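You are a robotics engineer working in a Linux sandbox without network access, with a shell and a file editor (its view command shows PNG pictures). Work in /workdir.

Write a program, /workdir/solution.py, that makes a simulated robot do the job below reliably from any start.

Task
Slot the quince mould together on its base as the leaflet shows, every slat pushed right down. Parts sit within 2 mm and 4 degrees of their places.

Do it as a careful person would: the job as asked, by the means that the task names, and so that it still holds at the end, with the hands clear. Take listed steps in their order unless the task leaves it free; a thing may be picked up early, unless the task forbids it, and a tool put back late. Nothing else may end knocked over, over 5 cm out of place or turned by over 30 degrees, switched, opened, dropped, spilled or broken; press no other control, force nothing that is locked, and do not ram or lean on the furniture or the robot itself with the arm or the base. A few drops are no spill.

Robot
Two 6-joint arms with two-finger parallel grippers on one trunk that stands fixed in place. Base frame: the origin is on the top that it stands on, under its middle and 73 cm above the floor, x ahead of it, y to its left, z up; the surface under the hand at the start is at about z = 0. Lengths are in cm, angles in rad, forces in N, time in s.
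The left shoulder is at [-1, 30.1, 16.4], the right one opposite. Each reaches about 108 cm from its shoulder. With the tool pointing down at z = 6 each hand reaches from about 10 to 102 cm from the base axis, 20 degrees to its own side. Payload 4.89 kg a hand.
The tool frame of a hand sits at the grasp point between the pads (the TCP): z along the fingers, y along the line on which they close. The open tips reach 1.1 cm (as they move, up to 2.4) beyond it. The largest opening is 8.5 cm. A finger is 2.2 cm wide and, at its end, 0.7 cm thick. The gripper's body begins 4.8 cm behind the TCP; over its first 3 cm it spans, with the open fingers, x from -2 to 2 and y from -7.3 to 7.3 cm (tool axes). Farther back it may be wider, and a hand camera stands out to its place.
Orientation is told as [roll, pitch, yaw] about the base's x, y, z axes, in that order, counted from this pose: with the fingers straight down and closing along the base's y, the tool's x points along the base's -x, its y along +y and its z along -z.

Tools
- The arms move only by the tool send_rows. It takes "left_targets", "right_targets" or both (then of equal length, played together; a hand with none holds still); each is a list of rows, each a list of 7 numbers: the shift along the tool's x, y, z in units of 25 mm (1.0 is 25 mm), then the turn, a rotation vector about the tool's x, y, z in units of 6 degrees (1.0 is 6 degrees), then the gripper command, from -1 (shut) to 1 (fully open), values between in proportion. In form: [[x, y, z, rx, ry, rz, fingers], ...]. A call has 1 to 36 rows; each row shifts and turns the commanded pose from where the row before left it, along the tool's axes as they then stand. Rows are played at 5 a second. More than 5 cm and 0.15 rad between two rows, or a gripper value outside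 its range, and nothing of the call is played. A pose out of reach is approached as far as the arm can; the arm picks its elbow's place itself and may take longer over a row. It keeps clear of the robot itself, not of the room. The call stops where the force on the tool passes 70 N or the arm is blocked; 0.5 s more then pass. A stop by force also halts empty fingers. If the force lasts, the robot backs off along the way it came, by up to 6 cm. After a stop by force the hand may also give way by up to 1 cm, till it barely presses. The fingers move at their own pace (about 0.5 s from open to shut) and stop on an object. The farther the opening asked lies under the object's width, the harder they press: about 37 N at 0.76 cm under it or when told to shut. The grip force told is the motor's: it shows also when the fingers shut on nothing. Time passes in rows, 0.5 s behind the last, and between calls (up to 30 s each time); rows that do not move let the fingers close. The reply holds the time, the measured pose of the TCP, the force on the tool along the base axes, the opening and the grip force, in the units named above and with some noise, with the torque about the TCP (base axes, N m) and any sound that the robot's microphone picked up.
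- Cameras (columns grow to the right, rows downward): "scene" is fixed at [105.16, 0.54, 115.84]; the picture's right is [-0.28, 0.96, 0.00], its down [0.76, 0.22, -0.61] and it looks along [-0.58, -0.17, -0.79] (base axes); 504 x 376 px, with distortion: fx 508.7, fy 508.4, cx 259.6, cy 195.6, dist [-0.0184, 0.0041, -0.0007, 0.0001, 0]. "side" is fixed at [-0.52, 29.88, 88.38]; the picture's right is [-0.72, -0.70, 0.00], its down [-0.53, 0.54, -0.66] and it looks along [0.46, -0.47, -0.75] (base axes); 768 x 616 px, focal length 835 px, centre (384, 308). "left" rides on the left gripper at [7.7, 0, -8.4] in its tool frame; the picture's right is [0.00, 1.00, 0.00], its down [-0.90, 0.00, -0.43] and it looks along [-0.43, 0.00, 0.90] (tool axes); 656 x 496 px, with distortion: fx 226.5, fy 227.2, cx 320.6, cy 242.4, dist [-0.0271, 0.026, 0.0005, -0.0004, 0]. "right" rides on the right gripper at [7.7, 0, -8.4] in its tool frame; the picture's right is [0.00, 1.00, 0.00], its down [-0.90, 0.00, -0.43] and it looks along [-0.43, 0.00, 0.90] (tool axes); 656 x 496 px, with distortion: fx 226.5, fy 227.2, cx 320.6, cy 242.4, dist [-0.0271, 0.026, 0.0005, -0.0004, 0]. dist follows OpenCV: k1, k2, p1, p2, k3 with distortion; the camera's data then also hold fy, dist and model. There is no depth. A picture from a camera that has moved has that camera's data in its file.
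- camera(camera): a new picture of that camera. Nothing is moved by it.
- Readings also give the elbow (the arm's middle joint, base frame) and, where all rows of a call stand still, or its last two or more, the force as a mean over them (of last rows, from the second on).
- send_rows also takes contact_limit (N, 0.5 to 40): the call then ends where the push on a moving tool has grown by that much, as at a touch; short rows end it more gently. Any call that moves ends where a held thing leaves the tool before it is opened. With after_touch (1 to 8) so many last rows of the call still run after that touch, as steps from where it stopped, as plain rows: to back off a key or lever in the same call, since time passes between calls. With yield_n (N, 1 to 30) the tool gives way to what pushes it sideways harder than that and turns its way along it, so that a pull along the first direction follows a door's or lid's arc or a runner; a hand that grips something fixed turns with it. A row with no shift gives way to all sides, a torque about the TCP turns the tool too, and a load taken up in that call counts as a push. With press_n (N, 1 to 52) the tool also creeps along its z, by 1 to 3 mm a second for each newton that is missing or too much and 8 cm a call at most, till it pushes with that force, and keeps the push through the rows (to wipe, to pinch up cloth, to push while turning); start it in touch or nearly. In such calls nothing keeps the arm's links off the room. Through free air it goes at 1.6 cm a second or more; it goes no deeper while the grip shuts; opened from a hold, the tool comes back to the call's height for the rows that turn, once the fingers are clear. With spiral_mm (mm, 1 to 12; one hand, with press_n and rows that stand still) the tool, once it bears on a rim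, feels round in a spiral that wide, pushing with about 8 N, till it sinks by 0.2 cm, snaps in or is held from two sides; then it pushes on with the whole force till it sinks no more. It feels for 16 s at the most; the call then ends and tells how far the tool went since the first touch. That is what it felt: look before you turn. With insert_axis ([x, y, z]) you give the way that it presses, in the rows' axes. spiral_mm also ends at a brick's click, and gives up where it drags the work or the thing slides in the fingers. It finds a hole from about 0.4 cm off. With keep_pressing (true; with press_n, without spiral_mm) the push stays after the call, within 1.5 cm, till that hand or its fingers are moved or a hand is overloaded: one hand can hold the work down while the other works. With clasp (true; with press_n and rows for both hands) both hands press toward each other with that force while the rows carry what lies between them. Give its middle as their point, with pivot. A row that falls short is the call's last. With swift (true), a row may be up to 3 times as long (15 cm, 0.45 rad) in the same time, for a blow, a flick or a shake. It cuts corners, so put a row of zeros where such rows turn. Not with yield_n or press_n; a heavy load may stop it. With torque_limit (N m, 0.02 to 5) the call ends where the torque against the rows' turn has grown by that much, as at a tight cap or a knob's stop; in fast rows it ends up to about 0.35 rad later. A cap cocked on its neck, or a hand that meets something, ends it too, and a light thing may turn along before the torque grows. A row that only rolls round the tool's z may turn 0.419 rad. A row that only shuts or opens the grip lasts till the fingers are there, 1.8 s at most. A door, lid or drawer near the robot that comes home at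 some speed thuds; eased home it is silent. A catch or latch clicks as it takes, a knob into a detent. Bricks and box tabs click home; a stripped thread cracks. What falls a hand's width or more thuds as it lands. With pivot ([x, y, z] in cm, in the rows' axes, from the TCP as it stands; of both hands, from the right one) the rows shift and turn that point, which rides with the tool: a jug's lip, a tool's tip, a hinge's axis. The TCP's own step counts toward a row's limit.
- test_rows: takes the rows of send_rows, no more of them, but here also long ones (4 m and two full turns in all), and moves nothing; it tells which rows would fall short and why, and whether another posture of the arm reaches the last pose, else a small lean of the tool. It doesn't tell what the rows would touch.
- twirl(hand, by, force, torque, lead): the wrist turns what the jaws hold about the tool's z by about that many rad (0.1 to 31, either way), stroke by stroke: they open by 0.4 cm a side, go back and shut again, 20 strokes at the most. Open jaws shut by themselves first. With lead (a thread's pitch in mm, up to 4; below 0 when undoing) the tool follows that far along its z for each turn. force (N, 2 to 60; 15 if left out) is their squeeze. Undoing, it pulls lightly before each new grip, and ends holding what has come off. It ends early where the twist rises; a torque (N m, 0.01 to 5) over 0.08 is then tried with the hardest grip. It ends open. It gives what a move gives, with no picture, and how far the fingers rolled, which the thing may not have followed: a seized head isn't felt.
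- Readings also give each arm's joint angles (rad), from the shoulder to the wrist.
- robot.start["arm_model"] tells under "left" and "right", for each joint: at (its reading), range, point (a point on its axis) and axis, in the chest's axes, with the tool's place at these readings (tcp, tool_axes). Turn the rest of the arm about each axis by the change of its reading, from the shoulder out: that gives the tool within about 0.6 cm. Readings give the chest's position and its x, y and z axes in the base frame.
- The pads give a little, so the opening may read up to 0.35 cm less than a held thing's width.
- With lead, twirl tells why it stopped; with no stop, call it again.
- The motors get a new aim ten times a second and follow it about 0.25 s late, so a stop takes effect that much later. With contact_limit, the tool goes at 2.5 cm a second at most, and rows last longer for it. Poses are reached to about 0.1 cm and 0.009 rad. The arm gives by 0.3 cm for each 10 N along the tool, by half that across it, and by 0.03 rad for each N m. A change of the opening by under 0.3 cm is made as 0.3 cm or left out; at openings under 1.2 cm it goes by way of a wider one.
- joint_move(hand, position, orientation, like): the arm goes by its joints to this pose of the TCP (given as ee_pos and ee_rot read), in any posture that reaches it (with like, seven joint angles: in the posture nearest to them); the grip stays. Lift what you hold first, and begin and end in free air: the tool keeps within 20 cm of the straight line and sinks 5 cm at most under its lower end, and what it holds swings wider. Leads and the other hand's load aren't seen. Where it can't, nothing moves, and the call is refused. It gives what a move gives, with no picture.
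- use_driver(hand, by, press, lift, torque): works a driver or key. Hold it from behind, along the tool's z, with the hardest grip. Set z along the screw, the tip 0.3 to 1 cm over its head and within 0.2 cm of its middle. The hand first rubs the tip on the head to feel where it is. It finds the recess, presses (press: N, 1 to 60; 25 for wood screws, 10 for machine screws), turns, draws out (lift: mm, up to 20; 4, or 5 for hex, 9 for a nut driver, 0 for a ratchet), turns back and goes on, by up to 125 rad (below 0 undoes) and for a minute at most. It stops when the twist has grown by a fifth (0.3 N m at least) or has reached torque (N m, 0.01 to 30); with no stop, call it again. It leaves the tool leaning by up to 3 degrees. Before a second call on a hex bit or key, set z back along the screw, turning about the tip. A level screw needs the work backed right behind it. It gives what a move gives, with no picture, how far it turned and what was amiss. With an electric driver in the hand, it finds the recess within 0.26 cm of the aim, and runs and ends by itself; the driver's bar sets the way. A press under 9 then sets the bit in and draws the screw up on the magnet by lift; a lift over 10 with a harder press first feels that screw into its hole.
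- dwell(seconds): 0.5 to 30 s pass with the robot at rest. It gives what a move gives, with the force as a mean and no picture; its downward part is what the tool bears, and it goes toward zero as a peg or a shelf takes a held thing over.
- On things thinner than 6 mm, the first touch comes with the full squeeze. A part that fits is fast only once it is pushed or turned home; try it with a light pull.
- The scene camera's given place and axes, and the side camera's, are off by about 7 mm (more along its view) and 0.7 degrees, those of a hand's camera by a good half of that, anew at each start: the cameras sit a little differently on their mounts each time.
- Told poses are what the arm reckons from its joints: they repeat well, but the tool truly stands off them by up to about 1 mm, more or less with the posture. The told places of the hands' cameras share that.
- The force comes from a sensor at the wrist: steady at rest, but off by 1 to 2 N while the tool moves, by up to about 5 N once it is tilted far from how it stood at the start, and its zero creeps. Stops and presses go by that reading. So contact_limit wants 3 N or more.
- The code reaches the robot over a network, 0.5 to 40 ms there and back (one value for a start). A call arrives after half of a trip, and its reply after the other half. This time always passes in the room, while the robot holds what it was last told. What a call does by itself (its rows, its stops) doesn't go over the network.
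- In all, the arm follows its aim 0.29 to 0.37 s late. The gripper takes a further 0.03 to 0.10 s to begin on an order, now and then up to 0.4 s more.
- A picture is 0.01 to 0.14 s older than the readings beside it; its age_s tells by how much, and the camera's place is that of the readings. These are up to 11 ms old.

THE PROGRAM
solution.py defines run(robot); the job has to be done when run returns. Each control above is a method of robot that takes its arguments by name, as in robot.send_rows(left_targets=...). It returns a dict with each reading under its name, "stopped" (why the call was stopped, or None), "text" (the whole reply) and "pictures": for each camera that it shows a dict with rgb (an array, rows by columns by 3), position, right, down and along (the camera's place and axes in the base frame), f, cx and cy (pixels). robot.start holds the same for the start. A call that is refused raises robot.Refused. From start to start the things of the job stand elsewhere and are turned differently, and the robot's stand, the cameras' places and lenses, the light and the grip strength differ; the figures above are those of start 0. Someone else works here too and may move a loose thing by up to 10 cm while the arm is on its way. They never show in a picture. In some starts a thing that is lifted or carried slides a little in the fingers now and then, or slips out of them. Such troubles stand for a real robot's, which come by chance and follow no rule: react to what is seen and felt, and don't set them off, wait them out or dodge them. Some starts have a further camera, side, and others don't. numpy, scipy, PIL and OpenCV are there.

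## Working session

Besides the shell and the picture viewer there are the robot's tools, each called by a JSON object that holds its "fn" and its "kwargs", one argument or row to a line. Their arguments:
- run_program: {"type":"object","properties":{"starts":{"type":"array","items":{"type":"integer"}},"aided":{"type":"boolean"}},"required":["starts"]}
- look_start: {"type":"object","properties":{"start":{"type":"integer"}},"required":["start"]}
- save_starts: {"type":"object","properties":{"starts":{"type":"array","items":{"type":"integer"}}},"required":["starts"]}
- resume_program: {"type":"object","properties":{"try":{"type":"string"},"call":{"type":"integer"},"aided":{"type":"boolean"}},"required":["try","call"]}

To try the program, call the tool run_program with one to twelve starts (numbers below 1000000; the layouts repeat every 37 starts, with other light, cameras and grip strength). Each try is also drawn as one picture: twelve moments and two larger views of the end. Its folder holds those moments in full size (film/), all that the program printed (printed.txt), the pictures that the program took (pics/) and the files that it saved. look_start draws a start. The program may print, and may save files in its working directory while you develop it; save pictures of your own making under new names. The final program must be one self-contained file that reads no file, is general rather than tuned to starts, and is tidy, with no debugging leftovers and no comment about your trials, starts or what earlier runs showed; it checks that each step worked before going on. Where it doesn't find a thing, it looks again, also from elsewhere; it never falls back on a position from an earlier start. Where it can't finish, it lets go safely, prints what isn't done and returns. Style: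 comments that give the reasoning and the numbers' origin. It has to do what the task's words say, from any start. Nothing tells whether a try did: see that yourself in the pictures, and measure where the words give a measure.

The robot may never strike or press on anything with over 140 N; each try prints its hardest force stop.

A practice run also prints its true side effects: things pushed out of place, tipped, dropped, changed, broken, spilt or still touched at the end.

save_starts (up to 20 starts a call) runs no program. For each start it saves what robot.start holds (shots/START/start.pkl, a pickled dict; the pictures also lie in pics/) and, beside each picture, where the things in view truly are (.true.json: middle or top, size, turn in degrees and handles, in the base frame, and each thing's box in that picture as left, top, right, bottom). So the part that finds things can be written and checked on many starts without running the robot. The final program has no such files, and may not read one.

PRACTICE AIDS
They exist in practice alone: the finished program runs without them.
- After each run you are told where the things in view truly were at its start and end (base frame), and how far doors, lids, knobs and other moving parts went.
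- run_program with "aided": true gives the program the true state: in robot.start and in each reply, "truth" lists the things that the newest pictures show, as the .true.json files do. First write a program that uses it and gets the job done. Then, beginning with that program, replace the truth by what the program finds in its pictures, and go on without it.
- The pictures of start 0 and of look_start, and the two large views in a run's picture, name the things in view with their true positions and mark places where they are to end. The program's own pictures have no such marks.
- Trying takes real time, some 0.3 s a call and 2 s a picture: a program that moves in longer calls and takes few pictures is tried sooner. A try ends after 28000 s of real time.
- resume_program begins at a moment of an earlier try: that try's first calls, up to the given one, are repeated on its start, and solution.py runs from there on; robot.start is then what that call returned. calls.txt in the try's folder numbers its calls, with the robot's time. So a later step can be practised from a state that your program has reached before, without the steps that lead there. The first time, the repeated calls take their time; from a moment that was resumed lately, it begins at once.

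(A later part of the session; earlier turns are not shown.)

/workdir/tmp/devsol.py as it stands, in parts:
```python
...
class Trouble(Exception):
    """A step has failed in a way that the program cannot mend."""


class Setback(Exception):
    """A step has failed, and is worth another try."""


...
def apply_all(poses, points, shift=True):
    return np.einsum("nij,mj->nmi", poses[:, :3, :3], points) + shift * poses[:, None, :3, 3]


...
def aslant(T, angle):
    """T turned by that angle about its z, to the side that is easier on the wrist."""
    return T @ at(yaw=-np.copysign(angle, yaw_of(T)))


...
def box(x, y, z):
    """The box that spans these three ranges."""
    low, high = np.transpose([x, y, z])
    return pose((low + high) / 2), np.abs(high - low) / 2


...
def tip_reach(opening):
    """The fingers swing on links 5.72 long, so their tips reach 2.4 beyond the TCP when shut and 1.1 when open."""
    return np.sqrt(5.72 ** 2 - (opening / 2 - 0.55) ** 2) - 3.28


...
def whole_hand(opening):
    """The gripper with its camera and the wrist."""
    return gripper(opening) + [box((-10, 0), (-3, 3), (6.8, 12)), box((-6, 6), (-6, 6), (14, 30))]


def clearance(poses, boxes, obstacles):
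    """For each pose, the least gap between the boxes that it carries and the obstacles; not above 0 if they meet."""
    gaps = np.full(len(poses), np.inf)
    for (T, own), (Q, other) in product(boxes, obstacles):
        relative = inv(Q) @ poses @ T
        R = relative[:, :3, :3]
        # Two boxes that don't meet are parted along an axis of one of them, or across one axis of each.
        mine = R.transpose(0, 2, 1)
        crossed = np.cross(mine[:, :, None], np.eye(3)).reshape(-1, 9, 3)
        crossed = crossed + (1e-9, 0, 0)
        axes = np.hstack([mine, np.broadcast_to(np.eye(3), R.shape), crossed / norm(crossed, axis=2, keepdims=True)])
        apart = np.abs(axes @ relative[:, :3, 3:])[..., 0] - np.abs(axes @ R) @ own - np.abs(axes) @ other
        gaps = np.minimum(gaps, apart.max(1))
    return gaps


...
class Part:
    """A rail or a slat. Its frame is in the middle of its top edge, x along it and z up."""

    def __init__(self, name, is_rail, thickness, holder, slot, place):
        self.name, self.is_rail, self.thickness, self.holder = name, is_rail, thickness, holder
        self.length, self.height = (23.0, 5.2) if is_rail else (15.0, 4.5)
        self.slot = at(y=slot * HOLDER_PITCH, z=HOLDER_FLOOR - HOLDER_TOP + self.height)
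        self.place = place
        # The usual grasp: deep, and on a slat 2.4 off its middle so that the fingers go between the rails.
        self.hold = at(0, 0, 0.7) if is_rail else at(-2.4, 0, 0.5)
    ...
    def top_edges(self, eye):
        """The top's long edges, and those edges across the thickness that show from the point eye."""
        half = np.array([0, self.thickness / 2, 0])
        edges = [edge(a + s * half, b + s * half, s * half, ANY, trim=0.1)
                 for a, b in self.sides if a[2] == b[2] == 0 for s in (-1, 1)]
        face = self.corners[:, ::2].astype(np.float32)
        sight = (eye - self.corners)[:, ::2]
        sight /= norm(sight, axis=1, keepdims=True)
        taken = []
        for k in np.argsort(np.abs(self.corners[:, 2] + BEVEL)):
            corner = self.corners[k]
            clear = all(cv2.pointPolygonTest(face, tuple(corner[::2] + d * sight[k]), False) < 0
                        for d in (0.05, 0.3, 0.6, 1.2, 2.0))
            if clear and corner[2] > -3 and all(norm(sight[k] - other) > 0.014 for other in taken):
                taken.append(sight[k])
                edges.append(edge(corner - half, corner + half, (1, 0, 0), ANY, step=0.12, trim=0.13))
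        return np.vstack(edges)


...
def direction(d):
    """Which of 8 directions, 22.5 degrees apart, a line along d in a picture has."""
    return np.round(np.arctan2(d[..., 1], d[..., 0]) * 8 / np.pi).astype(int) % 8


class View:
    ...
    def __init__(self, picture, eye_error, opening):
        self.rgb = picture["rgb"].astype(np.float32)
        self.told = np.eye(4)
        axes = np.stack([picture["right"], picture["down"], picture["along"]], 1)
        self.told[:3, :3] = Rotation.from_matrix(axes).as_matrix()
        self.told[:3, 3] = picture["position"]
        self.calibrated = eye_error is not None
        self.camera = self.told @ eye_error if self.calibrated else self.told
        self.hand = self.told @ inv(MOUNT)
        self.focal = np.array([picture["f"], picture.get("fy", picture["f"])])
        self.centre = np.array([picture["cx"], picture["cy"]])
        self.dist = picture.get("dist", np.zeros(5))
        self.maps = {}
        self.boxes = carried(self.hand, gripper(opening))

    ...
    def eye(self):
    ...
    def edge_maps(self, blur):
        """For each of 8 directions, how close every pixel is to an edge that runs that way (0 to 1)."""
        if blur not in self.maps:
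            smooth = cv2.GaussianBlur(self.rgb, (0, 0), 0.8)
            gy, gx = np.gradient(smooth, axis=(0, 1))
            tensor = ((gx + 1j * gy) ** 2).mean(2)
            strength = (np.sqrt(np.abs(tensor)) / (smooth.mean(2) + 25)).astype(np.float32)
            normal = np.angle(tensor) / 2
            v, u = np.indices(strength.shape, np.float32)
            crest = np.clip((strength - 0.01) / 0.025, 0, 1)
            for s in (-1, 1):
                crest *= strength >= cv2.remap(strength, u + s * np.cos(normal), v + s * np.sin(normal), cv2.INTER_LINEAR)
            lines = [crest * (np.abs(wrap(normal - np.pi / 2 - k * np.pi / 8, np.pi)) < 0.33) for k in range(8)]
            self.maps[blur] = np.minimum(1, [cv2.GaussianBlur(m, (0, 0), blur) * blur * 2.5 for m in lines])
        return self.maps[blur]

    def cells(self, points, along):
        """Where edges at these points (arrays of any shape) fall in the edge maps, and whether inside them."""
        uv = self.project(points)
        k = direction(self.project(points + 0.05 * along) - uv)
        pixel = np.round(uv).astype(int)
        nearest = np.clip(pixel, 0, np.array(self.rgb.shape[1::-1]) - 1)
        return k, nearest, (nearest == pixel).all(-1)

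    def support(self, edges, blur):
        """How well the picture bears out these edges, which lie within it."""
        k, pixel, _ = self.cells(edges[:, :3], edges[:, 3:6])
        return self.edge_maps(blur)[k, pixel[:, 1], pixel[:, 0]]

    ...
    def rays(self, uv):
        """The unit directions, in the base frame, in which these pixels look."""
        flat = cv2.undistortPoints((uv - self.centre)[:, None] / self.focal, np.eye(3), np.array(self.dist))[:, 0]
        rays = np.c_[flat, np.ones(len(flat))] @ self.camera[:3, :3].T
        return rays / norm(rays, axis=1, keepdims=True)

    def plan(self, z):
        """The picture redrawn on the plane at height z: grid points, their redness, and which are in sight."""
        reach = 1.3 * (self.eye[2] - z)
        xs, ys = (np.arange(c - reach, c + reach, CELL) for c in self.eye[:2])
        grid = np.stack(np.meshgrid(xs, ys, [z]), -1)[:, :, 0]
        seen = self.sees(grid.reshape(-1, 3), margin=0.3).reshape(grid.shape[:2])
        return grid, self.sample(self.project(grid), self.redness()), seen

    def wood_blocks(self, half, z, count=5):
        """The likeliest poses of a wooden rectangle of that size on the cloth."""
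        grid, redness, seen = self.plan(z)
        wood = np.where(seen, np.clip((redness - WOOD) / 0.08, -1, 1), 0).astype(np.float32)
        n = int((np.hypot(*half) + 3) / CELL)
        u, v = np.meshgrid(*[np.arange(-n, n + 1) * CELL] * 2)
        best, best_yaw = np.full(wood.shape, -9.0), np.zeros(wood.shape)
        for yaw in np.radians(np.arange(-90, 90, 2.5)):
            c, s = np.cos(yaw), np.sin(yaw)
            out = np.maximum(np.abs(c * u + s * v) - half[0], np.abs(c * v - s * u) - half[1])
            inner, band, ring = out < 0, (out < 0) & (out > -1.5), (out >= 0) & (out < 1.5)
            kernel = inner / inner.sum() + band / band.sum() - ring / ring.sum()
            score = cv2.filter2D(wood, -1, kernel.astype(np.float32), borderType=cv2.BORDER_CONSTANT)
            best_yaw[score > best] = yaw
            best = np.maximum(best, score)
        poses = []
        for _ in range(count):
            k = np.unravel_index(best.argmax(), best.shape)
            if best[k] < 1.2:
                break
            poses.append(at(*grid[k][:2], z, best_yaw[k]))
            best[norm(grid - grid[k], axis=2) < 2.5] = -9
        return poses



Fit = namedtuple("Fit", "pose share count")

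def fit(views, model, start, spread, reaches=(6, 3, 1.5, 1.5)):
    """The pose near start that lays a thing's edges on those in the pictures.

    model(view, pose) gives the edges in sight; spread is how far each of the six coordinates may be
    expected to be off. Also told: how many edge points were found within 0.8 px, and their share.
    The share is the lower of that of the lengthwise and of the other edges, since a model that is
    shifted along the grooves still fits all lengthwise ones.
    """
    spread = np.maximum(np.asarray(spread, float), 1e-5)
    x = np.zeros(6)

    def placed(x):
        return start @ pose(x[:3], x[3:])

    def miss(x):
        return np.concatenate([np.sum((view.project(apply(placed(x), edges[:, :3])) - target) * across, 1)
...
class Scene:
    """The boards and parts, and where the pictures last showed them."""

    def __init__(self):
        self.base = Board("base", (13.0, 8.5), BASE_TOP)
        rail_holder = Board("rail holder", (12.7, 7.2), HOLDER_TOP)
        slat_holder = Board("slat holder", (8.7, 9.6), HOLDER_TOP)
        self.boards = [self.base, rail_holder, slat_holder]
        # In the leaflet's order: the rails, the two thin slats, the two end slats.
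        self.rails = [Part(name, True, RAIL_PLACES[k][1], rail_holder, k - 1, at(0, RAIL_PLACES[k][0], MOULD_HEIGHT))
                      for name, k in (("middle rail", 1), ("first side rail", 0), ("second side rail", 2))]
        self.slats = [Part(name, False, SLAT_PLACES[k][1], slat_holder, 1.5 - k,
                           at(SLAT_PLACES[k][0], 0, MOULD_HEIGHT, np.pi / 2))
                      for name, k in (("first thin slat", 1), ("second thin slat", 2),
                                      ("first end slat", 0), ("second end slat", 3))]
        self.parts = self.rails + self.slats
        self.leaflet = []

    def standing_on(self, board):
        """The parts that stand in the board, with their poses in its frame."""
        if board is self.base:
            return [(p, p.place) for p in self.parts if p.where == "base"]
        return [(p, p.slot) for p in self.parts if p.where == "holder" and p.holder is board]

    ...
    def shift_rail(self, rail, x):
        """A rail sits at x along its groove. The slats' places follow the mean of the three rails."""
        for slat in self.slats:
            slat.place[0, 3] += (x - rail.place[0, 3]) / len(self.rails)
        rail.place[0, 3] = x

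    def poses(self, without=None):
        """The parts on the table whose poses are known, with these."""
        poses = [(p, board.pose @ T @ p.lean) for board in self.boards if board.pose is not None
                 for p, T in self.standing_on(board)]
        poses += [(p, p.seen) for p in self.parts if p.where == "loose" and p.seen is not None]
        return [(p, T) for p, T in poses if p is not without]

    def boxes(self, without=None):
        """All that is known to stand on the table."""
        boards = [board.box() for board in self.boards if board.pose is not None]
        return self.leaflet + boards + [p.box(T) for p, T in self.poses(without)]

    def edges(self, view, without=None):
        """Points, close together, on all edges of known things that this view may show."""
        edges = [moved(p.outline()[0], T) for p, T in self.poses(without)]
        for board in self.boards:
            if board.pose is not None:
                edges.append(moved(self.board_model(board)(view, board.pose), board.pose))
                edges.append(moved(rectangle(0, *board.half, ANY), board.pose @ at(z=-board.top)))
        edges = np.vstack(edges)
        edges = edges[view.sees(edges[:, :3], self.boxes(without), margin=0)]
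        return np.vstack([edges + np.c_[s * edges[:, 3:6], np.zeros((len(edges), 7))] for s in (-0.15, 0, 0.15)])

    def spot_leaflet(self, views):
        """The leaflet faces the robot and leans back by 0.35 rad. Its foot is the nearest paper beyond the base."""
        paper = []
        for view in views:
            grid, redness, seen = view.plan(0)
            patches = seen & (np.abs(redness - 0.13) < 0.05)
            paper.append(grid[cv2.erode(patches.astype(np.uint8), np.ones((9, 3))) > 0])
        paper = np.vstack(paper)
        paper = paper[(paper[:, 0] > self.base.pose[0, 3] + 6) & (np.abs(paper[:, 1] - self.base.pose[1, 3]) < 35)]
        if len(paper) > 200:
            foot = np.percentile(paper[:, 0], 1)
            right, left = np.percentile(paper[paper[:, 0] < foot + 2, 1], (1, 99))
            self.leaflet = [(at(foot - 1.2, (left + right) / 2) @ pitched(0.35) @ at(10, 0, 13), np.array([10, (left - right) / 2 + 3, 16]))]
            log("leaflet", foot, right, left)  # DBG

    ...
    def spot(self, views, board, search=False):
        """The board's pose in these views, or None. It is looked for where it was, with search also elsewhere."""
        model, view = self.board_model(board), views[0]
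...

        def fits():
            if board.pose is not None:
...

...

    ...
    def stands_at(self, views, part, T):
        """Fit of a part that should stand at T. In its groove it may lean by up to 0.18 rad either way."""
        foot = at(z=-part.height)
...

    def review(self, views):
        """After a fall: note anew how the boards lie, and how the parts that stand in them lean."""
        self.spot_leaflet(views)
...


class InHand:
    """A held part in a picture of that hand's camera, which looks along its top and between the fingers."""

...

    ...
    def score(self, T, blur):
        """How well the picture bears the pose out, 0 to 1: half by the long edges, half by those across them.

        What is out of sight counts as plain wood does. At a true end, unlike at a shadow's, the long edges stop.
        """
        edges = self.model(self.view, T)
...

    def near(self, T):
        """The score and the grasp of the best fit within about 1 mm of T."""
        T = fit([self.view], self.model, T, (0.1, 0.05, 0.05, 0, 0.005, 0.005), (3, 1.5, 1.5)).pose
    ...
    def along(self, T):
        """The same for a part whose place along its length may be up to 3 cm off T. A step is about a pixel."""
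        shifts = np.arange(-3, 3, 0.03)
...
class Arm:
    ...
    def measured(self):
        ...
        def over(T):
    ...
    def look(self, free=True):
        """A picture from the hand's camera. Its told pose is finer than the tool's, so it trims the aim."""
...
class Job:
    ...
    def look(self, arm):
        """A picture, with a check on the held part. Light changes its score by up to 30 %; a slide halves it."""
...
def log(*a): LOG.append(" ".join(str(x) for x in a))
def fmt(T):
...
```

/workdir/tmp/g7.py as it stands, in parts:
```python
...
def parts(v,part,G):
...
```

```bash
cd /workdir && rm -rf tmp/src_v5 && cp -r src tmp/src_v5 && cat > src/a_geom.py <<'E'
"""Slot the quince mould together: three rails into the base's grooves, then four slats into their notches.

All seeing is done with the hands' cameras, by laying edge models of the boards and parts on the pictures.
A groove leaves only 0.6 mm either way, so each camera is first calibrated on the base. A part is taken from
its holder, lined up in pictures that show both it and the base, and set in by touch. A part that slides in the
fingers is measured anew. One that falls is searched for, picked up and, if need be, turned upright between the
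two hands. At the end the whole mould is looked over.

Lengths are in cm, angles in rad, forces in N. A pose is a 4 x 4 matrix. A hand's frame is the tool's frame
turned half round its y, so that a hand that points straight down has the same axes as the robot's base.
"""
from collections import namedtuple
from contextlib import suppress
from itertools import permutations, product

import cv2
import numpy as np
from numpy.linalg import inv, norm
from scipy.ndimage import gaussian_filter1d
from scipy.optimize import least_squares
from scipy.spatial.transform import Rotation

# The mould's sizes, as measured in close pictures. The places are those in the leaflet's view from above.
BASE_TOP = 2.6
GROOVE_DEPTH = 0.7
PLAY = 0.06  # between a rail and its groove, all round
MOULD_HEIGHT = 4.5  # from the base's top to the top of rails and slats
THICK, THIN = 1.0, 0.6
NOTCH_DEPTH = 2.3
NOTCH_PLAY = 0.045  # on each side
BEVEL = 0.2  # at a notch's mouth
RAIL_PLACES = ((-5.6, THICK), (0.0, THIN), (5.6, THICK))  # across the base, with the thickness that goes there
SLAT_PLACES = ((-9.3, THICK), (-3.1, THIN), (3.1, THIN), (9.3, THICK))  # along the base
HOLDER_TOP = 1.8
HOLDER_FLOOR = 0.8  # of its slots
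HOLDER_PITCH = 4.8  # from slot to slot

# The robot's figures, from its description.
FLIP = np.diag([-1.0, 1.0, -1.0])  # from a hand's axes to the tool's
MOUNT = np.array([[0, 0.9023, 0.4311, -7.7],  # the told pose of a hand's camera in the hand's frame
                  [1, 0, 0, 0],
                  [0, 0.4311, -0.9023, 8.4],
                  [0, 0, 0, 1]])
MAX_OPENING = 8.5
TIP = 2.4  # how far the shut fingertips reach beyond the TCP
SCATTER = np.repeat([0.08, 0.006], 3)  # the part of a miss of the arm's aim that may be mere chance

# Heights of the TCP.
CARRY_Z = 14.5  # a carried rail hangs 4.5 below it, and so clears the mould's top at 7.1 by 3
SEARCH_Z = 17.0  # clears parts that lie on others, and a pixel is still only 1 mm
SURVEY_Z = 30.0  # the fingers clear the leaflet, which is 27 high, and a board is seen with all round it
MEETING = (28.0, 0.0, 25.0)  # for a part that changes hands: between the arms, well short of the leaflet

# How far the top of a part may be off its seat: along, across and up.
SEATED = (0.25, 0.22, 0.35)  # the task's 2 mm, and what the pictures may add to that in each direction
LEANING = (0.25, 1.25, 0.35)  # the play lets a rail lean by 0.18 rad in its groove, or 0.95 at its top
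PROUD = (0.25, 0.25, 1.5)  # a slat that has entered the notches but is not down

# Where a rail is aimed across its groove after 0, 1, 2 ... misses. The steps are less than the play.
DITHER = (0, 0, 0.05, -0.05, 0.1, -0.1)

# Pictures.
WOOD = 0.2  # a redness between that of paper and that of wood, see View.redness
SHARP, WIDE = 0.8, 1.5  # how many pixels an edge may be off, for a fitted pose and for a rough one
PLAIN = 0.3  # what the grain of plain wood scores in an edge map, where a sharp edge scores 1
CELL = 0.33  # the grid of a picture that is redrawn as a plan: two pixels from SURVEY_Z


class Trouble(Exception):
    """A step has failed in a way that the program cannot mend."""


class Setback(Exception):
    """A step has failed, and is worth another try."""


# ------------------------------------------------------------------ poses
def pose(shift=(0, 0, 0), turn=(0, 0, 0)):
    """The pose with this origin and this rotation vector."""
    T = np.eye(4)
    T[:3, :3] = Rotation.from_rotvec(turn).as_matrix()
    T[:3, 3] = shift
    return T


def twist(T):
    """The origin and the rotation vector of a pose."""
    return np.r_[T[:3, 3], Rotation.from_matrix(T[:3, :3]).as_rotvec()]


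def at(x=0.0, y=0.0, z=0.0, yaw=0.0):
    return pose((x, y, z), (0, 0, yaw))


def rolled(angle):
    return pose(turn=(angle, 0, 0))


def pitched(angle):
    return pose(turn=(0, angle, 0))


def apply(T, points):
    return np.asarray(points, float) @ T[:3, :3].T + T[:3, 3]


def apply_all(poses, points, shift=True):
    """The points under each of the poses. Without shift they are directions."""
    return np.einsum("nij,mj->nmi", poses[:, :3, :3], points) + shift * poses[:, None, :3, 3]


def yaw_of(T):
    return np.arctan2(T[1, 0], T[0, 0])


def wrap(angle, period=2 * np.pi):
    return (angle + period / 2) % period - period / 2


def levelled(T, z):
    """T without its tilt, at height z."""
    return at(T[0, 3], T[1, 3], z, yaw_of(T))


def facing(T, yaw=0.0):
    """T or T turned half round, whichever points nearer to the given yaw. Boards and parts are alike both ways."""
    return T if abs(wrap(yaw_of(T) - yaw)) <= np.pi / 2 else T @ at(yaw=np.pi)


def aslant(T, angle):
    """T turned by that angle about its z, to the side that is easier on the wrist."""
    return T @ at(yaw=-np.copysign(angle, yaw_of(T)))


# ------------------------------------------------------------------ boxes: (pose, half size)
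def box(x, y, z):
    """The box that spans these three ranges."""
    low, high = np.transpose([x, y, z])
    return pose((low + high) / 2), np.abs(high - low) / 2


def carried(T, boxes):
    return [(T @ Q, half) for Q, half in boxes]


def tip_reach(opening):
    """The fingers swing on links 5.72 long, so their tips reach 2.4 beyond the TCP when shut and 1.1 when open."""
    return np.sqrt(5.72 ** 2 - (opening / 2 - 0.55) ** 2) - 3.28


def gripper(opening):
    """Fingers, knuckles and body in the hand's frame, as described and as the hand's own camera shows them."""
    y, z = opening / 2, -tip_reach(opening)
    fingers = [box((-wide, wide), (s * y, s * (y + thick)), (z + low, z + high)) for s in (-1, 1)
               for wide, thick, low, high in ((1.15, 0.9, 0, 1), (1.15, 1.45, 1, 4.2), (1.9, 3.2, 4.2, 6.2))]
    span = 6.1 + 0.15 * opening
    return fingers + [box((-2, 2), (-span, span), (4.6, 8.2)), box((-3.4, 3.4), (-3.8, 3.8), (6.1, 12.7))]


def whole_hand(opening):
    """The gripper with its camera and the wrist."""
    return gripper(opening) + [box((-10, 0), (-3, 3), (6.8, 12)), box((-6, 6), (-6, 6), (14, 30))]


def clearance(poses, boxes, obstacles):
    """For each pose, the least gap between the boxes that it carries and the obstacles; not above 0 if they meet."""
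    gaps = np.full(len(poses), np.inf)
    for (T, own), (Q, other) in product(boxes, obstacles):
        relative = inv(Q) @ poses @ T
        R = relative[:, :3, :3]
        # Two boxes that don't meet are parted along an axis of one of them, or across one axis of each.
        mine = R.transpose(0, 2, 1)
        crossed = np.cross(mine[:, :, None], np.eye(3)).reshape(-1, 9, 3) + (1e-9, 0, 0)
        axes = np.hstack([mine, np.broadcast_to(np.eye(3), R.shape), crossed / norm(crossed, axis=2, keepdims=True)])
        apart = np.abs(axes @ relative[:, :3, 3:])[..., 0] - np.abs(axes @ R) @ own - np.abs(axes) @ other
        gaps = np.minimum(gaps, apart.max(1))
    return gaps


def free_path(eye, rays, boxes, margin):
    """How far each unit ray from eye gets before it meets one of the boxes, grown by margin."""
    distance = np.full(len(rays), 1e3)
    for T, half in boxes:
        start, ray = apply(inv(T), eye), rays @ T[:3, :3] + 1e-12
        a, b = (-half - margin - start) / ray, (half + margin - start) / ray
        enter, leave = np.minimum(a, b).max(1), np.maximum(a, b).min(1)
        distance = np.where((enter < leave) & (leave > 0), np.minimum(distance, enter), distance)
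    return distance


# ------------------------------------------------------------------ edge models
# A model has a row for each point on an edge: the point, the edge's direction, its outward side, and its kind.
# The kinds: any change of colour; darker on the outward side; a thin dark line; wood against the cloth.
ANY, DARKER, LINE, RIM = range(4)


def edge(a, b, out, kind, step=0.3, trim=0.2):
    """The edge from a to b, without its ends, where other edges blur into it."""
    a, b = np.array(a, float), np.array(b, float)
    length = norm(b - a)
    along = (b - a) / length
    s = np.linspace(trim, length - trim, max(3, int(length / step)))
    return np.hstack([a + s[:, None] * along, np.tile(np.r_[along, out, kind], (len(s), 1))])


def rectangle(y, hx, hy, kind, inward=False):
    """A level rectangle with half sides hx and hy, round the point (0, y)."""
    k = -1 if inward else 1
    sides = []
    for s in (-1, 1):
        sides.append(edge((-hx, y + s * hy, 0), (hx, y + s * hy, 0), (0, s * k, 0), kind))
        sides.append(edge((s * hx, y - hy, 0), (s * hx, y + hy, 0), (s * k, 0, 0), kind, step=0.2))
    return np.vstack(sides)


def flowers():
    """The petals' outer arcs of the six flowers on the base, as measured. They fix its place along the grooves."""
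    def ray(angles):
        return np.stack([np.cos(angles), np.sin(angles), 0 * angles], -1).reshape(-1, 3)

    petal, arc = np.meshgrid(np.arange(6) * np.pi / 3, np.linspace(-1.5, 1.5, 7))
    out = ray(petal + arc)
    ring = np.hstack([0.98 * ray(petal) + 0.445 * out, np.cross((0, 0, 1), out), out, np.full((len(out), 1), LINE)])
    return np.vstack([ring + np.r_[x, y, np.zeros(8)] for x in (-6.125, 0, 6.125) for y in (-2.71, 2.71)])


def moved(edges, T):
    R = T[:3, :3]
    return np.hstack([apply(T, edges[:, :3]), edges[:, 3:6] @ R.T, edges[:, 6:9] @ R.T, edges[:, 9:]])


class Part:
    """A rail or a slat. Its frame is in the middle of its top edge, x along it and z up."""

    def __init__(self, name, is_rail, thickness, holder, slot, place):
        self.name, self.is_rail, self.thickness, self.holder = name, is_rail, thickness, holder
        self.length, self.height = (23.0, 5.2) if is_rail else (15.0, 4.5)
        self.slot = at(y=slot * HOLDER_PITCH, z=HOLDER_FLOOR - HOLDER_TOP + self.height)  # in the holder's frame
        self.place = place  # in the base's frame
        # The usual grasp: deep, and on a slat 2.4 off its middle so that the fingers go between the rails.
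        self.hold = at(0, 0, 0.7) if is_rail else at(-2.4, 0, 0.5)

        self.where = "holder"  # then "hand", "base", or "loose" if it is anywhere else
        self.grasp = None  # its pose in the hand's frame
        self.width = thickness  # what the fingers span in that grasp
        self.ready = True  # whether it can be set in from that grasp
        self.sure = False  # whether it is known to sit in the fingers as grasp says
        self.score = 0.0  # how well that grasp fitted the picture when it was last known
        self.misses = 0  # failed tries to set it in from that grasp
        self.lean = np.eye(4)  # how it stands off upright in its slot or groove
        self.seen = None  # its pose when it was last seen loose
        self.near = None  # where to begin the search for it

        # The corners go clockwise round the face. A rail has its notches on top, a slat has them below.
        cuts = [-self.length / 2]
        for x, width in SLAT_PLACES if is_rail else RAIL_PLACES:
            cuts += [x - width / 2 - NOTCH_PLAY, x + width / 2 + NOTCH_PLAY]
        cuts.append(self.length / 2)
        corners = np.array([(x, 0, z) for a, b in zip(cuts[::2], cuts[1::2]) for x, z in (
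            (a, -NOTCH_DEPTH), (a, -BEVEL), (a + BEVEL, 0), (b - BEVEL, 0), (b, -BEVEL), (b, -NOTCH_DEPTH))])
        corners[[0, -1], 2] = -self.height
        self.corners = corners if is_rail else corners * (-1, 1, -1) - (0, 0, self.height)
        self.sides = list(zip(self.corners, np.roll(self.corners, -1, axis=0)))

    def lose(self, near):
        """Note that it is somewhere on the table, likely near this pose."""
        self.where, self.lean, self.seen, self.near = "loose", np.eye(4), None, near[:2, 3].copy()

    def within(self, T, seat, tolerance):
        """Whether at T it is upright and its top is that near to the seat, out to its last notches."""
        ends = np.array([[-1, 0, 0], [1, 0, 0]]) * (SLAT_PLACES if self.is_rail else RAIL_PLACES)[-1][0]
        off = apply(inv(facing(seat, yaw_of(T))) @ T, ends) - ends
        return T[2, 2] > 0.9 and (np.abs(off) < tolerance).all()

    def box(self, T):
        return T @ at(z=-self.height / 2), np.array([self.length, self.thickness, self.height]) / 2

    def outline(self):
        """The edges round both faces, and for each the normals of the two sides from which it can be seen."""
        edges, normals = [], []
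        for a, b in self.sides:
            if norm(b - a) > 0.5:
                out = np.cross(b - a, (0, 1, 0)) / norm(b - a)
                # An edge within a notch shows only from its own face's side.
                outer = abs(a[2] - b[2]) > 3 or abs(a[2] + b[2] + self.height) > self.height - 0.01
                for face in np.array([(0, -1, 0), (0, 1, 0)]):
                    half = face * self.thickness / 2
                    edges.append(edge(a + half, b + half, out, ANY, step=0.45))
                    normals += [(face, out if outer else face)] * len(edges[-1])
        return np.vstack(edges), np.array(normals)

    def top_edges(self, eye):
        """The top's long edges, and those edges across the thickness that show from the point eye."""
        half = np.array([0, self.thickness / 2, 0])
        edges = [edge(a + s * half, b + s * half, s * half, ANY, trim=0.1)
                 for a, b in self.sides if a[2] == b[2] == 0 for s in (-1, 1)]
        face = self.corners[:, ::2].astype(np.float32)
        sight = (eye - self.corners)[:, ::2]
        sight /= norm(sight, axis=1, keepdims=True)
        taken = []
        for k in np.argsort(np.abs(self.corners[:, 2] + BEVEL)):
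            corner = self.corners[k]
            clear = all(cv2.pointPolygonTest(face, tuple(corner[::2] + d * sight[k]), False) < 0
                        for d in (0.05, 0.3, 0.6, 1.2, 2.0))
            # Edges less than 3 px or 0.014 rad apart blur into one, and the bevel's lower one is the stronger.
            if clear and corner[2] > -3 and all(norm(sight[k] - other) > 0.014 for other in taken):
                taken.append(sight[k])
                edges.append(edge(corner - half, corner + half, (1, 0, 0), ANY, step=0.12, trim=0.13))
        return np.vstack(edges)


class Board:
    """The base or a holder: a flat block with grooves. Its frame is in the middle of its top, x along them."""

    def __init__(self, name, half, top):
        self.name, self.half, self.top = name, half, top
        self.pose = None

    def box(self):
        return self.pose @ at(z=-self.top / 2), np.array([*self.half, self.top / 2])


# ------------------------------------------------------------------ pictures
def direction(d):
    """Which of 8 directions, 22.5 degrees apart, a line along d in a picture has."""
    return np.round(np.arctan2(d[..., 1], d[..., 0]) * 8 / np.pi).astype(int) % 8


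class View:
    """A picture from a hand's camera. eye_error is how that camera sits off its told pose, once that is known."""

    def __init__(self, picture, eye_error, opening):
        self.rgb = picture["rgb"].astype(np.float32)
        self.told = np.eye(4)
        axes = np.stack([picture["right"], picture["down"], picture["along"]], 1)
        self.told[:3, :3] = Rotation.from_matrix(axes).as_matrix()
        self.told[:3, 3] = picture["position"]
        self.calibrated = eye_error is not None
        self.camera = self.told @ eye_error if self.calibrated else self.told
        self.eye = self.camera[:3, 3]
        self.hand = self.told @ inv(MOUNT)
        self.focal = np.array([picture["f"], picture.get("fy", picture["f"])])
        self.centre = np.array([picture["cx"], picture["cy"]])
        self.dist = np.array(picture.get("dist", np.zeros(5)), float)
        self.boxes = carried(self.hand, gripper(opening))  # what is in the camera's way
        self.maps = {}

    def project(self, points):
        """The pixels of these points, by OpenCV's lens model. Far outside the picture that model is held still."""
        q = (points - self.eye) @ self.camera[:3, :3]
        depth = np.maximum(q[..., 2], 1e-3)
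        x, y = q[..., 0] / depth, q[..., 1] / depth
        r = x * x + y * y
        k1, k2, p1, p2, k3 = self.dist
        gain = np.polyval([k3, k2, k1, 1], np.minimum(r, 4))
        bent = np.stack([x * gain + 2 * p1 * x * y + p2 * (r + 2 * x * x),
                         y * gain + p1 * (r + 2 * y * y) + 2 * p2 * x * y], -1)
        return np.clip(bent * self.focal + self.centre, -1e4, 1e4)

    def rays(self, uv):
        """The unit directions, in the base frame, in which these pixels look."""
        if len(uv) == 0:
            return np.zeros((0, 3))
        flat = cv2.undistortPoints((uv - self.centre)[:, None] / self.focal, np.eye(3), self.dist)[:, 0]
        rays = np.c_[flat, np.ones(len(flat))] @ self.camera[:3, :3].T
        return rays / norm(rays, axis=1, keepdims=True)

    def frames(self, points):
        """Which points fall within the picture."""
        uv = self.project(points)
        return ((uv > 2) & (uv < np.array(self.rgb.shape[1::-1]) - 3)).all(1)

    def sees(self, points, boxes=(), margin=0.1):
        """Which of them are not hidden by the hand or the boxes either. A point may lie on a box's near side."""
        distance = norm(points - self.eye, axis=1)
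        free = free_path(self.eye, (points - self.eye) / distance[:, None], self.boxes + list(boxes), margin)
        return self.frames(points) & (distance < free + 0.4 + 2 * margin)

    def sample(self, uv, image):
        uv = uv.astype(np.float32)
        return cv2.remap(image, uv[..., 0], uv[..., 1], cv2.INTER_LINEAR, borderMode=cv2.BORDER_REPLICATE)

    def find_edges(self, edges, reach):
        """Search across each edge point, reach pixels either way: the pixels, the way across, and which are found.

        Contrast counts as a share of the brightness, so light and shade are alike. The grain of the
        picture stays under 0.025 a pixel. Of two edges that are equally strong, the nearer one wins.
        """
        uv = self.project(edges[:, :3])
        along = self.project(edges[:, :3] + 0.01 * edges[:, 3:6]) - uv
        along /= norm(along, axis=1, keepdims=True) + 1e-12
        across = np.stack([-along[:, 1], along[:, 0]], 1)
        outward = self.project(edges[:, :3] + 0.01 * edges[:, 6:9]) - uv
        across *= np.sign(np.sum(across * outward, 1, keepdims=True))
        step, pad = 0.25, 8
        s = step * np.arange(-round(reach / step) - pad, round(reach / step) + pad + 1)
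        line = uv[:, None] + s[:, None] * across[:, None]
        colour = sum(self.sample(line + k * along[:, None], self.rgb) for k in (-0.8, 0, 0.8)) / 3
        slope = gaussian_filter1d(colour, 0.6 / step, axis=1, order=1) / step
        bend = gaussian_filter1d(colour.mean(2), 0.6 / step, axis=1, order=2) / step ** 2
        change = norm(slope, axis=2) / np.sqrt(3)
        greener = np.maximum(2 * (slope[..., 1] - slope[..., 0]), 0.5 * change)
        strength = np.choose(edges[:, 9:].astype(int), [change, -slope.mean(2), bend, greener])
        strength = strength / (colour.mean(2) + 25)
        a, b, c = strength[:, pad - 1:-pad - 1], strength[:, pad:-pad], strength[:, pad + 1:-pad + 1]
        peaks = np.where((b >= a) & (b > c), b, 0) * (1 - 0.5 * (s[pad:-pad] / reach) ** 2)
        pick = np.arange(len(uv)), peaks.argmax(1)
        a, b, c = a[pick], b[pick], c[pick]
        found = (peaks[pick] > 0) & (b > 0.025)
        offset = s[pick[1] + pad] + step * np.where(found, (a - c) / (2 * (a - 2 * b + c) - 1e-9), 0)
        return uv + offset[:, None] * across, across, found

    def edge_maps(self, blur):
        """For each of 8 directions, how close every pixel is to an edge that runs that way (0 to 1)."""
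        if blur not in self.maps:
            smooth = cv2.GaussianBlur(self.rgb, (0, 0), 0.8)
            gy, gx = np.gradient(smooth, axis=(0, 1))
            tensor = ((gx + 1j * gy) ** 2).mean(2)
            strength = (np.sqrt(np.abs(tensor)) / (smooth.mean(2) + 25)).astype(np.float32)
            normal = np.angle(tensor) / 2
            v, u = np.indices(strength.shape, np.float32)
            # Only an edge's crest is kept, and all clear edges count alike.
            crest = np.clip((strength - 0.01) / 0.025, 0, 1)
            for s in (-1, 1):
                beside = cv2.remap(strength, u + s * np.cos(normal), v + s * np.sin(normal), cv2.INTER_LINEAR)
                crest *= strength >= beside
            lines = [crest * (np.abs(wrap(normal - np.pi / 2 - k * np.pi / 8, np.pi)) < 0.33) for k in range(8)]
            # The blur leaves a thin line 1 / (2.5 * blur) of its height.
            self.maps[blur] = np.minimum(1, [cv2.GaussianBlur(m, (0, 0), blur) * blur * 2.5 for m in lines])
        return self.maps[blur]

    def cells(self, points, along):
        """Where edges at these points (arrays of any shape) fall in the edge maps, and whether inside them."""
        uv = self.project(points)
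        k = direction(self.project(points + 0.05 * along) - uv)
        pixel = np.round(uv).astype(int)
        nearest = np.clip(pixel, 0, np.array(self.rgb.shape[1::-1]) - 1)
        return k, nearest, (nearest == pixel).all(-1)

    def support(self, edges, blur):
        """How well the picture bears out these edges, which lie within it."""
        k, pixel, _ = self.cells(edges[:, :3], edges[:, 3:6])
        return self.edge_maps(blur)[k, pixel[:, 1], pixel[:, 0]]

    def redness(self):
        """Log of red over green: paper has about 0.13, and wood over 0.28.

        It is counted from the green cloth, the least red thing in view, so that a colour cast drops out.
        """
        smooth = cv2.GaussianBlur(self.rgb, (0, 0), 1) + 8
        ratio = np.log(smooth[..., 0] / smooth[..., 1])
        return ratio - np.percentile(ratio, 8)

    def plan(self, z):
        """The picture redrawn on the plane at height z: grid points, their redness, and which are in sight."""
        reach = 1.3 * (self.eye[2] - z)
        xs, ys = (np.arange(c - reach, c + reach, CELL) for c in self.eye[:2])
        grid = np.stack(np.meshgrid(xs, ys, [z]), -1)[:, :, 0]
        seen = self.sees(grid.reshape(-1, 3), margin=0.3).reshape(grid.shape[:2])
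        return grid, self.sample(self.project(grid), self.redness()), seen

    def wood_blocks(self, half, z, count=5):
        """The likeliest poses of a wooden rectangle of that size on the cloth.

        It scores up to 1 each for wood all over it, wood along its rim, and cloth round it. Mere wood scores 1.
        """
        grid, redness, seen = self.plan(z)
        wood = np.where(seen, np.clip((redness - WOOD) / 0.08, -1, 1), 0).astype(np.float32)
        n = int((np.hypot(*half) + 3) / CELL)
        u, v = np.meshgrid(*[np.arange(-n, n + 1) * CELL] * 2)
        best, best_yaw = np.full(wood.shape, -9.0), np.zeros(wood.shape)
        for yaw in np.radians(np.arange(-90, 90, 2.5)):
            c, s = np.cos(yaw), np.sin(yaw)
            out = np.maximum(np.abs(c * u + s * v) - half[0], np.abs(c * v - s * u) - half[1])
            inner, band, ring = out < 0, (out < 0) & (out > -1.5), (out >= 0) & (out < 1.5)
            kernel = inner / inner.sum() + band / band.sum() - ring / ring.sum()
            score = cv2.filter2D(wood, -1, kernel.astype(np.float32), borderType=cv2.BORDER_CONSTANT)
            best_yaw[score > best] = yaw
            best = np.maximum(best, score)
        poses = []
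        while len(poses) < count and best.max() >= 1.2:
            k = np.unravel_index(best.argmax(), best.shape)
            poses.append(at(*grid[k][:2], z, best_yaw[k]))
            best[norm(grid - grid[k], axis=2) < 2.5] = -9
        return poses


Fit = namedtuple("Fit", "pose share count")


def fit(views, model, start, spread, reaches=(6, 3, 1.5, 1.5)):
    """The pose near start that lays a thing's edges on those in the pictures.

    model(view, pose) gives the edges in sight; spread is how far each of the six coordinates may be
    expected to be off; reaches are the search widths of the rounds, in pixels. Also told: how many edge
    points were found within 0.8 px, and their share. The share is the lower of that of the lengthwise and
    of the other edges, since a model that is shifted along the grooves still fits all lengthwise ones.
    """
    spread = np.maximum(np.asarray(spread, float), 1e-5)
    x = np.zeros(6)

    def placed(x):
        return start @ pose(x[:3], x[3:])

    def miss(x):
        return np.concatenate([np.sum((view.project(apply(placed(x), edges[:, :3])) - target) * across, 1)
                               for view, edges, target, across, _ in matches])

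    for reach in reaches:
        sighted = [(view, model(view, placed(x))) for view in views]
        matches = [(view, edges, *view.find_edges(moved(edges, placed(x)), reach))
                   for view, edges in sighted if len(edges) >= 15]
        if not matches:
            return Fit(start, 0.0, 0)
        found = np.concatenate([match[4] for match in matches])
        for _ in range(4):  # Gauss-Newton steps, in which points that miss by much count little
            r = miss(x)
            J = np.stack([(miss(x + 1e-4 * e) - r) / 1e-4 for e in np.eye(6)], 1)
            w = found / (1 + (r / (0.25 * reach)) ** 2)
            x = x - np.linalg.solve(J.T @ (J * w[:, None]) + np.diag(spread ** -2.0),
                                    J.T @ (w * r) + x / spread ** 2)
    good = found & (np.abs(miss(x)) < 0.8)
    lengthwise = np.concatenate([np.abs(match[1][:, 3]) > 0.7 for match in matches])
    share = min((good[kind].sum() + 2 * good.mean()) / (kind.sum() + 2) for kind in (lengthwise, ~lengthwise))
    return Fit(placed(x), share, int(good.sum()))
E
cat > src/b_scene.py <<'E'


# ------------------------------------------------------------------ what is known of the table
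class Scene:
    """The boards and parts, and where the pictures last showed them."""

    def __init__(self):
        self.base = Board("base", (13.0, 8.5), BASE_TOP)
        self.rail_holder = Board("rail holder", (12.7, 7.2), HOLDER_TOP)
        self.slat_holder = Board("slat holder", (8.7, 9.6), HOLDER_TOP)
        self.boards = [self.base, self.rail_holder, self.slat_holder]
        # In the leaflet's order: the rails, the two thin slats, the two end slats.
        # The holders have the thick parts in their outer slots, as the mould will.
        self.rails = [Part(name, True, RAIL_PLACES[k][1], self.rail_holder, k - 1,
                           at(0, RAIL_PLACES[k][0], MOULD_HEIGHT))
                      for name, k in (("middle rail", 1), ("first side rail", 0), ("second side rail", 2))]
        self.slats = [Part(name, False, SLAT_PLACES[k][1], self.slat_holder, 1.5 - k,
                           at(SLAT_PLACES[k][0], 0, MOULD_HEIGHT, np.pi / 2))
                      for name, k in (("first thin slat", 1), ("second thin slat", 2),
                                      ("first end slat", 0), ("second end slat", 3))]
        self.parts = self.rails + self.slats
        self.leaflet = []  # a box round it, once it has been seen

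    def standing_on(self, board):
        """The parts that stand in the board, with their poses in its frame."""
        if board is self.base:
            return [(p, p.place) for p in self.parts if p.where == "base"]
        return [(p, p.slot) for p in self.parts if p.where == "holder" and p.holder is board]

    def todo(self):
        return [part for part in self.parts if part.where != "base"]

    def rails_locked(self):
        """Once a slat is in, no rail can be lifted out."""
        return any(slat.where == "base" for slat in self.slats)

    def shift_rail(self, rail, x):
        """A rail sits at x along its groove. The slats' places follow the mean of the three rails."""
        for slat in self.slats:
            slat.place[0, 3] += (x - rail.place[0, 3]) / len(self.rails)
        rail.place[0, 3] = x

    def poses(self, without=None):
        """The parts on the table whose poses are known, with these."""
        poses = [(p, board.pose @ T @ p.lean) for board in self.boards if board.pose is not None
                 for p, T in self.standing_on(board)]
        poses += [(p, p.seen) for p in self.parts if p.where == "loose" and p.seen is not None]
        return [(p, T) for p, T in poses if p is not without]

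    def boxes(self, without=None):
        """All that is known to stand on the table."""
        boards = [board.box() for board in self.boards if board.pose is not None]
        return self.leaflet + boards + [p.box(T) for p, T in self.poses(without)]

    def edges(self, view, without=None):
        """Points, close together, on all edges of known things that this view may show."""
        edges = [moved(p.outline()[0], T) for p, T in self.poses(without)]
        for board in self.boards:
            if board.pose is not None:
                edges.append(moved(self.board_model(board)(view, board.pose), board.pose))
                edges.append(moved(rectangle(0, *board.half, ANY), board.pose @ at(z=-board.top)))
        edges = np.vstack(edges)
        edges = edges[view.sees(edges[:, :3], self.boxes(without), margin=0)]
        return np.vstack([edges + np.c_[s * edges[:, 3:6], np.zeros((len(edges), 7))] for s in (-0.15, 0, 0.15)])

    def spot_leaflet(self, views):
        """The leaflet faces the robot and leans back by 0.35 rad. Its foot is the nearest paper beyond the base."""
        paper = []
        for view in views:
            grid, redness, seen = view.plan(0)
            patches = seen & (np.abs(redness - 0.13) < 0.05)
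            # Where wood blurs into the cloth it has paper's colour too, but only in thin lines.
            paper.append(grid[cv2.erode(patches.astype(np.uint8), np.ones((9, 3))) > 0])
        paper = np.vstack(paper)
        paper = paper[(paper[:, 0] > self.base.pose[0, 3] + 6) & (np.abs(paper[:, 1] - self.base.pose[1, 3]) < 35)]
        if len(paper) > 200:
            foot = np.percentile(paper[:, 0], 1)
            right, left = np.percentile(paper[paper[:, 0] < foot + 2, 1], (1, 99))
            # The erosion has taken 1.2 off the foot.
            middle = at(foot - 1.2, (left + right) / 2) @ pitched(0.35) @ at(10, 0, 13)
            self.leaflet = [(middle, np.array([10, (left - right) / 2 + 3, 16]))]
            log("leaflet", foot, right, left)  # DBG

    def board_model(self, board):
        """The edges by which a board is known: its rim, its empty grooves, and a holder's parts.

        The base's flowers count too, until slats stand round them and put them in the shade.
        """
        standing = self.standing_on(board)
        if board is self.base:
            empty = [(p, p.place) for p in self.rails if p.where != "base"]
        else:
            empty = [(p, p.slot) for p in self.parts if p.holder is board and p.where != "holder"]
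        marks = [rectangle(0, *board.half, RIM)]
        for p, T in empty:
            marks.append(rectangle(T[1, 3], p.length / 2 + PLAY, p.thickness / 2 + PLAY, DARKER, inward=True))
        if board is self.base and all(p.is_rail for p, _ in standing):
            marks.append(flowers())
        held = [] if board is self.base else standing

        def model(view, T):
            edges = np.vstack(marks + [moved(p.top_edges(apply(inv(T @ Q), view.eye)), Q) for p, Q in held])
            return edges[view.sees(apply(T, edges[:, :3]), [p.box(T @ Q) for p, Q in standing])]
        return model

    def spot(self, views, board, search=False):
        """The board's pose in these views, or None. It is looked for where it was, with search also elsewhere."""
        model, view = self.board_model(board), views[0]
        # Boards lie flat, but an uncalibrated camera makes them seem a little off the table.
        spread = [1, 1, 0.1, 0.004, 0.004, 0.1] if view.calibrated else [1, 1, 0.4, 0.015, 0.015, 0.1]

        def fits():
            if board.pose is not None:
                yield fit(views, model, board.pose, spread, (3, 2, 1.5, 1.5))
                yield fit(views, model, board.pose, spread, (10, 6, 3, 1.5, 1.5))
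            if search:
                starts = [facing(T, 0 if board.pose is None else yaw_of(board.pose))
                          for T in view.wood_blocks(board.half, board.top)]
                starts = [levelled(fit(views, model, T, spread, (12, 8, 5)).pose, board.top) for T in starts]
                yield from sorted((fit(views, model, T, spread) for T in starts), key=lambda f: -f.share)

        # A wrong fit can match half the edges in one view, but not in several at once.
        # A holder's dark parts show fewer of their edges than the base does.
        best = Fit(None, 0.45 if len(views) > 1 else 0.62 if board is self.base else 0.55, 0)
        for found in fits():
            log(" spot", view.no, board.name, fmt(found.pose), round(found.share, 2), found.count)  # DBG
            if found.share > best.share and found.count > 80:
                best = found
            if best.share > 0.85:
                break
        if best.pose is not None:
            board.pose = levelled(best.pose, board.top)
        return best.pose

    def stands_at(self, views, part, T):
        """Fit of a part that should stand at T. In its groove it may lean by up to 0.18 rad either way."""
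        foot, others = at(z=-part.height), self.boxes(without=part)

        def model(view, Q):
            edges = part.top_edges(apply(inv(Q), view.eye))
            return edges[view.sees(apply(Q, edges[:, :3]), others, margin=0)]

        fits = [fit(views, model, T @ foot @ rolled(lean) @ inv(foot), [0.1, 0.15, 0.2, 0, 0.02, 0.01], (4, 2, 1.5))
                for lean in (0, -0.06, 0.06, -0.12, 0.12, -0.18, 0.18)]
        # A leaning pose has to fit clearly better than the upright one.
        return max(fits, key=lambda f: f.share + 0.15 * (f is fits[0]))

    def review(self, views):
        """After a fall: note anew how the boards lie, and how the parts that stand in them lean."""
        self.spot_leaflet(views)
        for board in self.boards:
            self.spot(views, board)
            for part, T in self.standing_on(board):
                found = self.stands_at(views, part, board.pose @ T)
                part.lean = inv(board.pose @ T) @ found.pose if found.share > 0.4 else np.eye(4)


class InHand:
    """A held part in a picture of that hand's camera, which looks along its top and between the fingers."""

    def __init__(self, view, part):
        self.view, self.part = view, part
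        end, side = part.length / 2, part.thickness / 2
        self.beyond = np.vstack([edge((s * (end + 0.2), y, 0), (s * (end + 1.2), y, 0), (0, y / side, 0), ANY)
                                 for s in (-1, 1) for y in (-side, side)])

    def in_sight(self, T, edges):
        """The edges that are not between the pads or behind the gripper's body, whose rim is at x = -2, z = 5.3."""
        points, to_hand = apply(T, edges[:, :3]), inv(self.view.hand)
        (x, _, z), eye = apply(to_hand, points).T, apply(to_hand, self.view.eye)
        clear = (z - eye[2]) * (-2 - eye[0]) < (x - eye[0]) * (5.3 - eye[2])
        return edges[self.view.frames(points) & clear & (np.abs(x) > 1.5)]

    def model(self, view, T):
        return self.in_sight(T, self.part.top_edges(apply(inv(T), view.eye)))

    def score(self, T, blur):
        """How well the picture bears the pose out, 0 to 1: half by the long edges, half by those across them.

        An end that is out of sight counts as plain wood. At a true end, unlike at a shadow, the long edges stop.
        """
        edges = self.model(self.view, T)
        across = np.abs(edges[:, 4]) > 0.5
        found = self.view.support(moved(edges, T), blur) - PLAIN
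        nearness = norm(apply(T, edges[:, :3]) - self.view.eye, axis=1) ** -2
        long = np.average(found[~across], weights=nearness[~across])
        both_ends = 2 * self.part.thickness // 0.12  # so many points of top_edges
        cross = found[across].sum() / max(across.sum(), both_ends)
        going_on = self.view.support(moved(self.in_sight(T, self.beyond), T), blur) - PLAIN
        return PLAIN + (long + cross - going_on.clip(0).sum() / len(self.beyond)) / 2

    def near(self, T):
        """The score and the grasp of the best fit within about 1 mm of T."""
        T = fit([self.view], self.model, T, (0.1, 0.05, 0.05, 0, 0.005, 0.005), (3, 1.5, 1.5)).pose
        return self.score(T, SHARP), inv(self.view.hand) @ T

    def along(self, T):
        """The same for a part whose place along its length may be up to 3 cm off T. A step is about a pixel."""
        shifts = np.arange(-3, 3, 0.03)
        rough = np.array([self.score(T @ at(x), WIDE) for x in shifts])
        found = []
        for _ in range(4):
            x = shifts[rough.argmax()]
            rough[np.abs(shifts - x) < 0.15] = 0
            found.append(self.near(T @ at(x)))
        self.all = found  # DBG
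        return max(found, key=lambda option: option[0])
E
```

```text
(no output)
```

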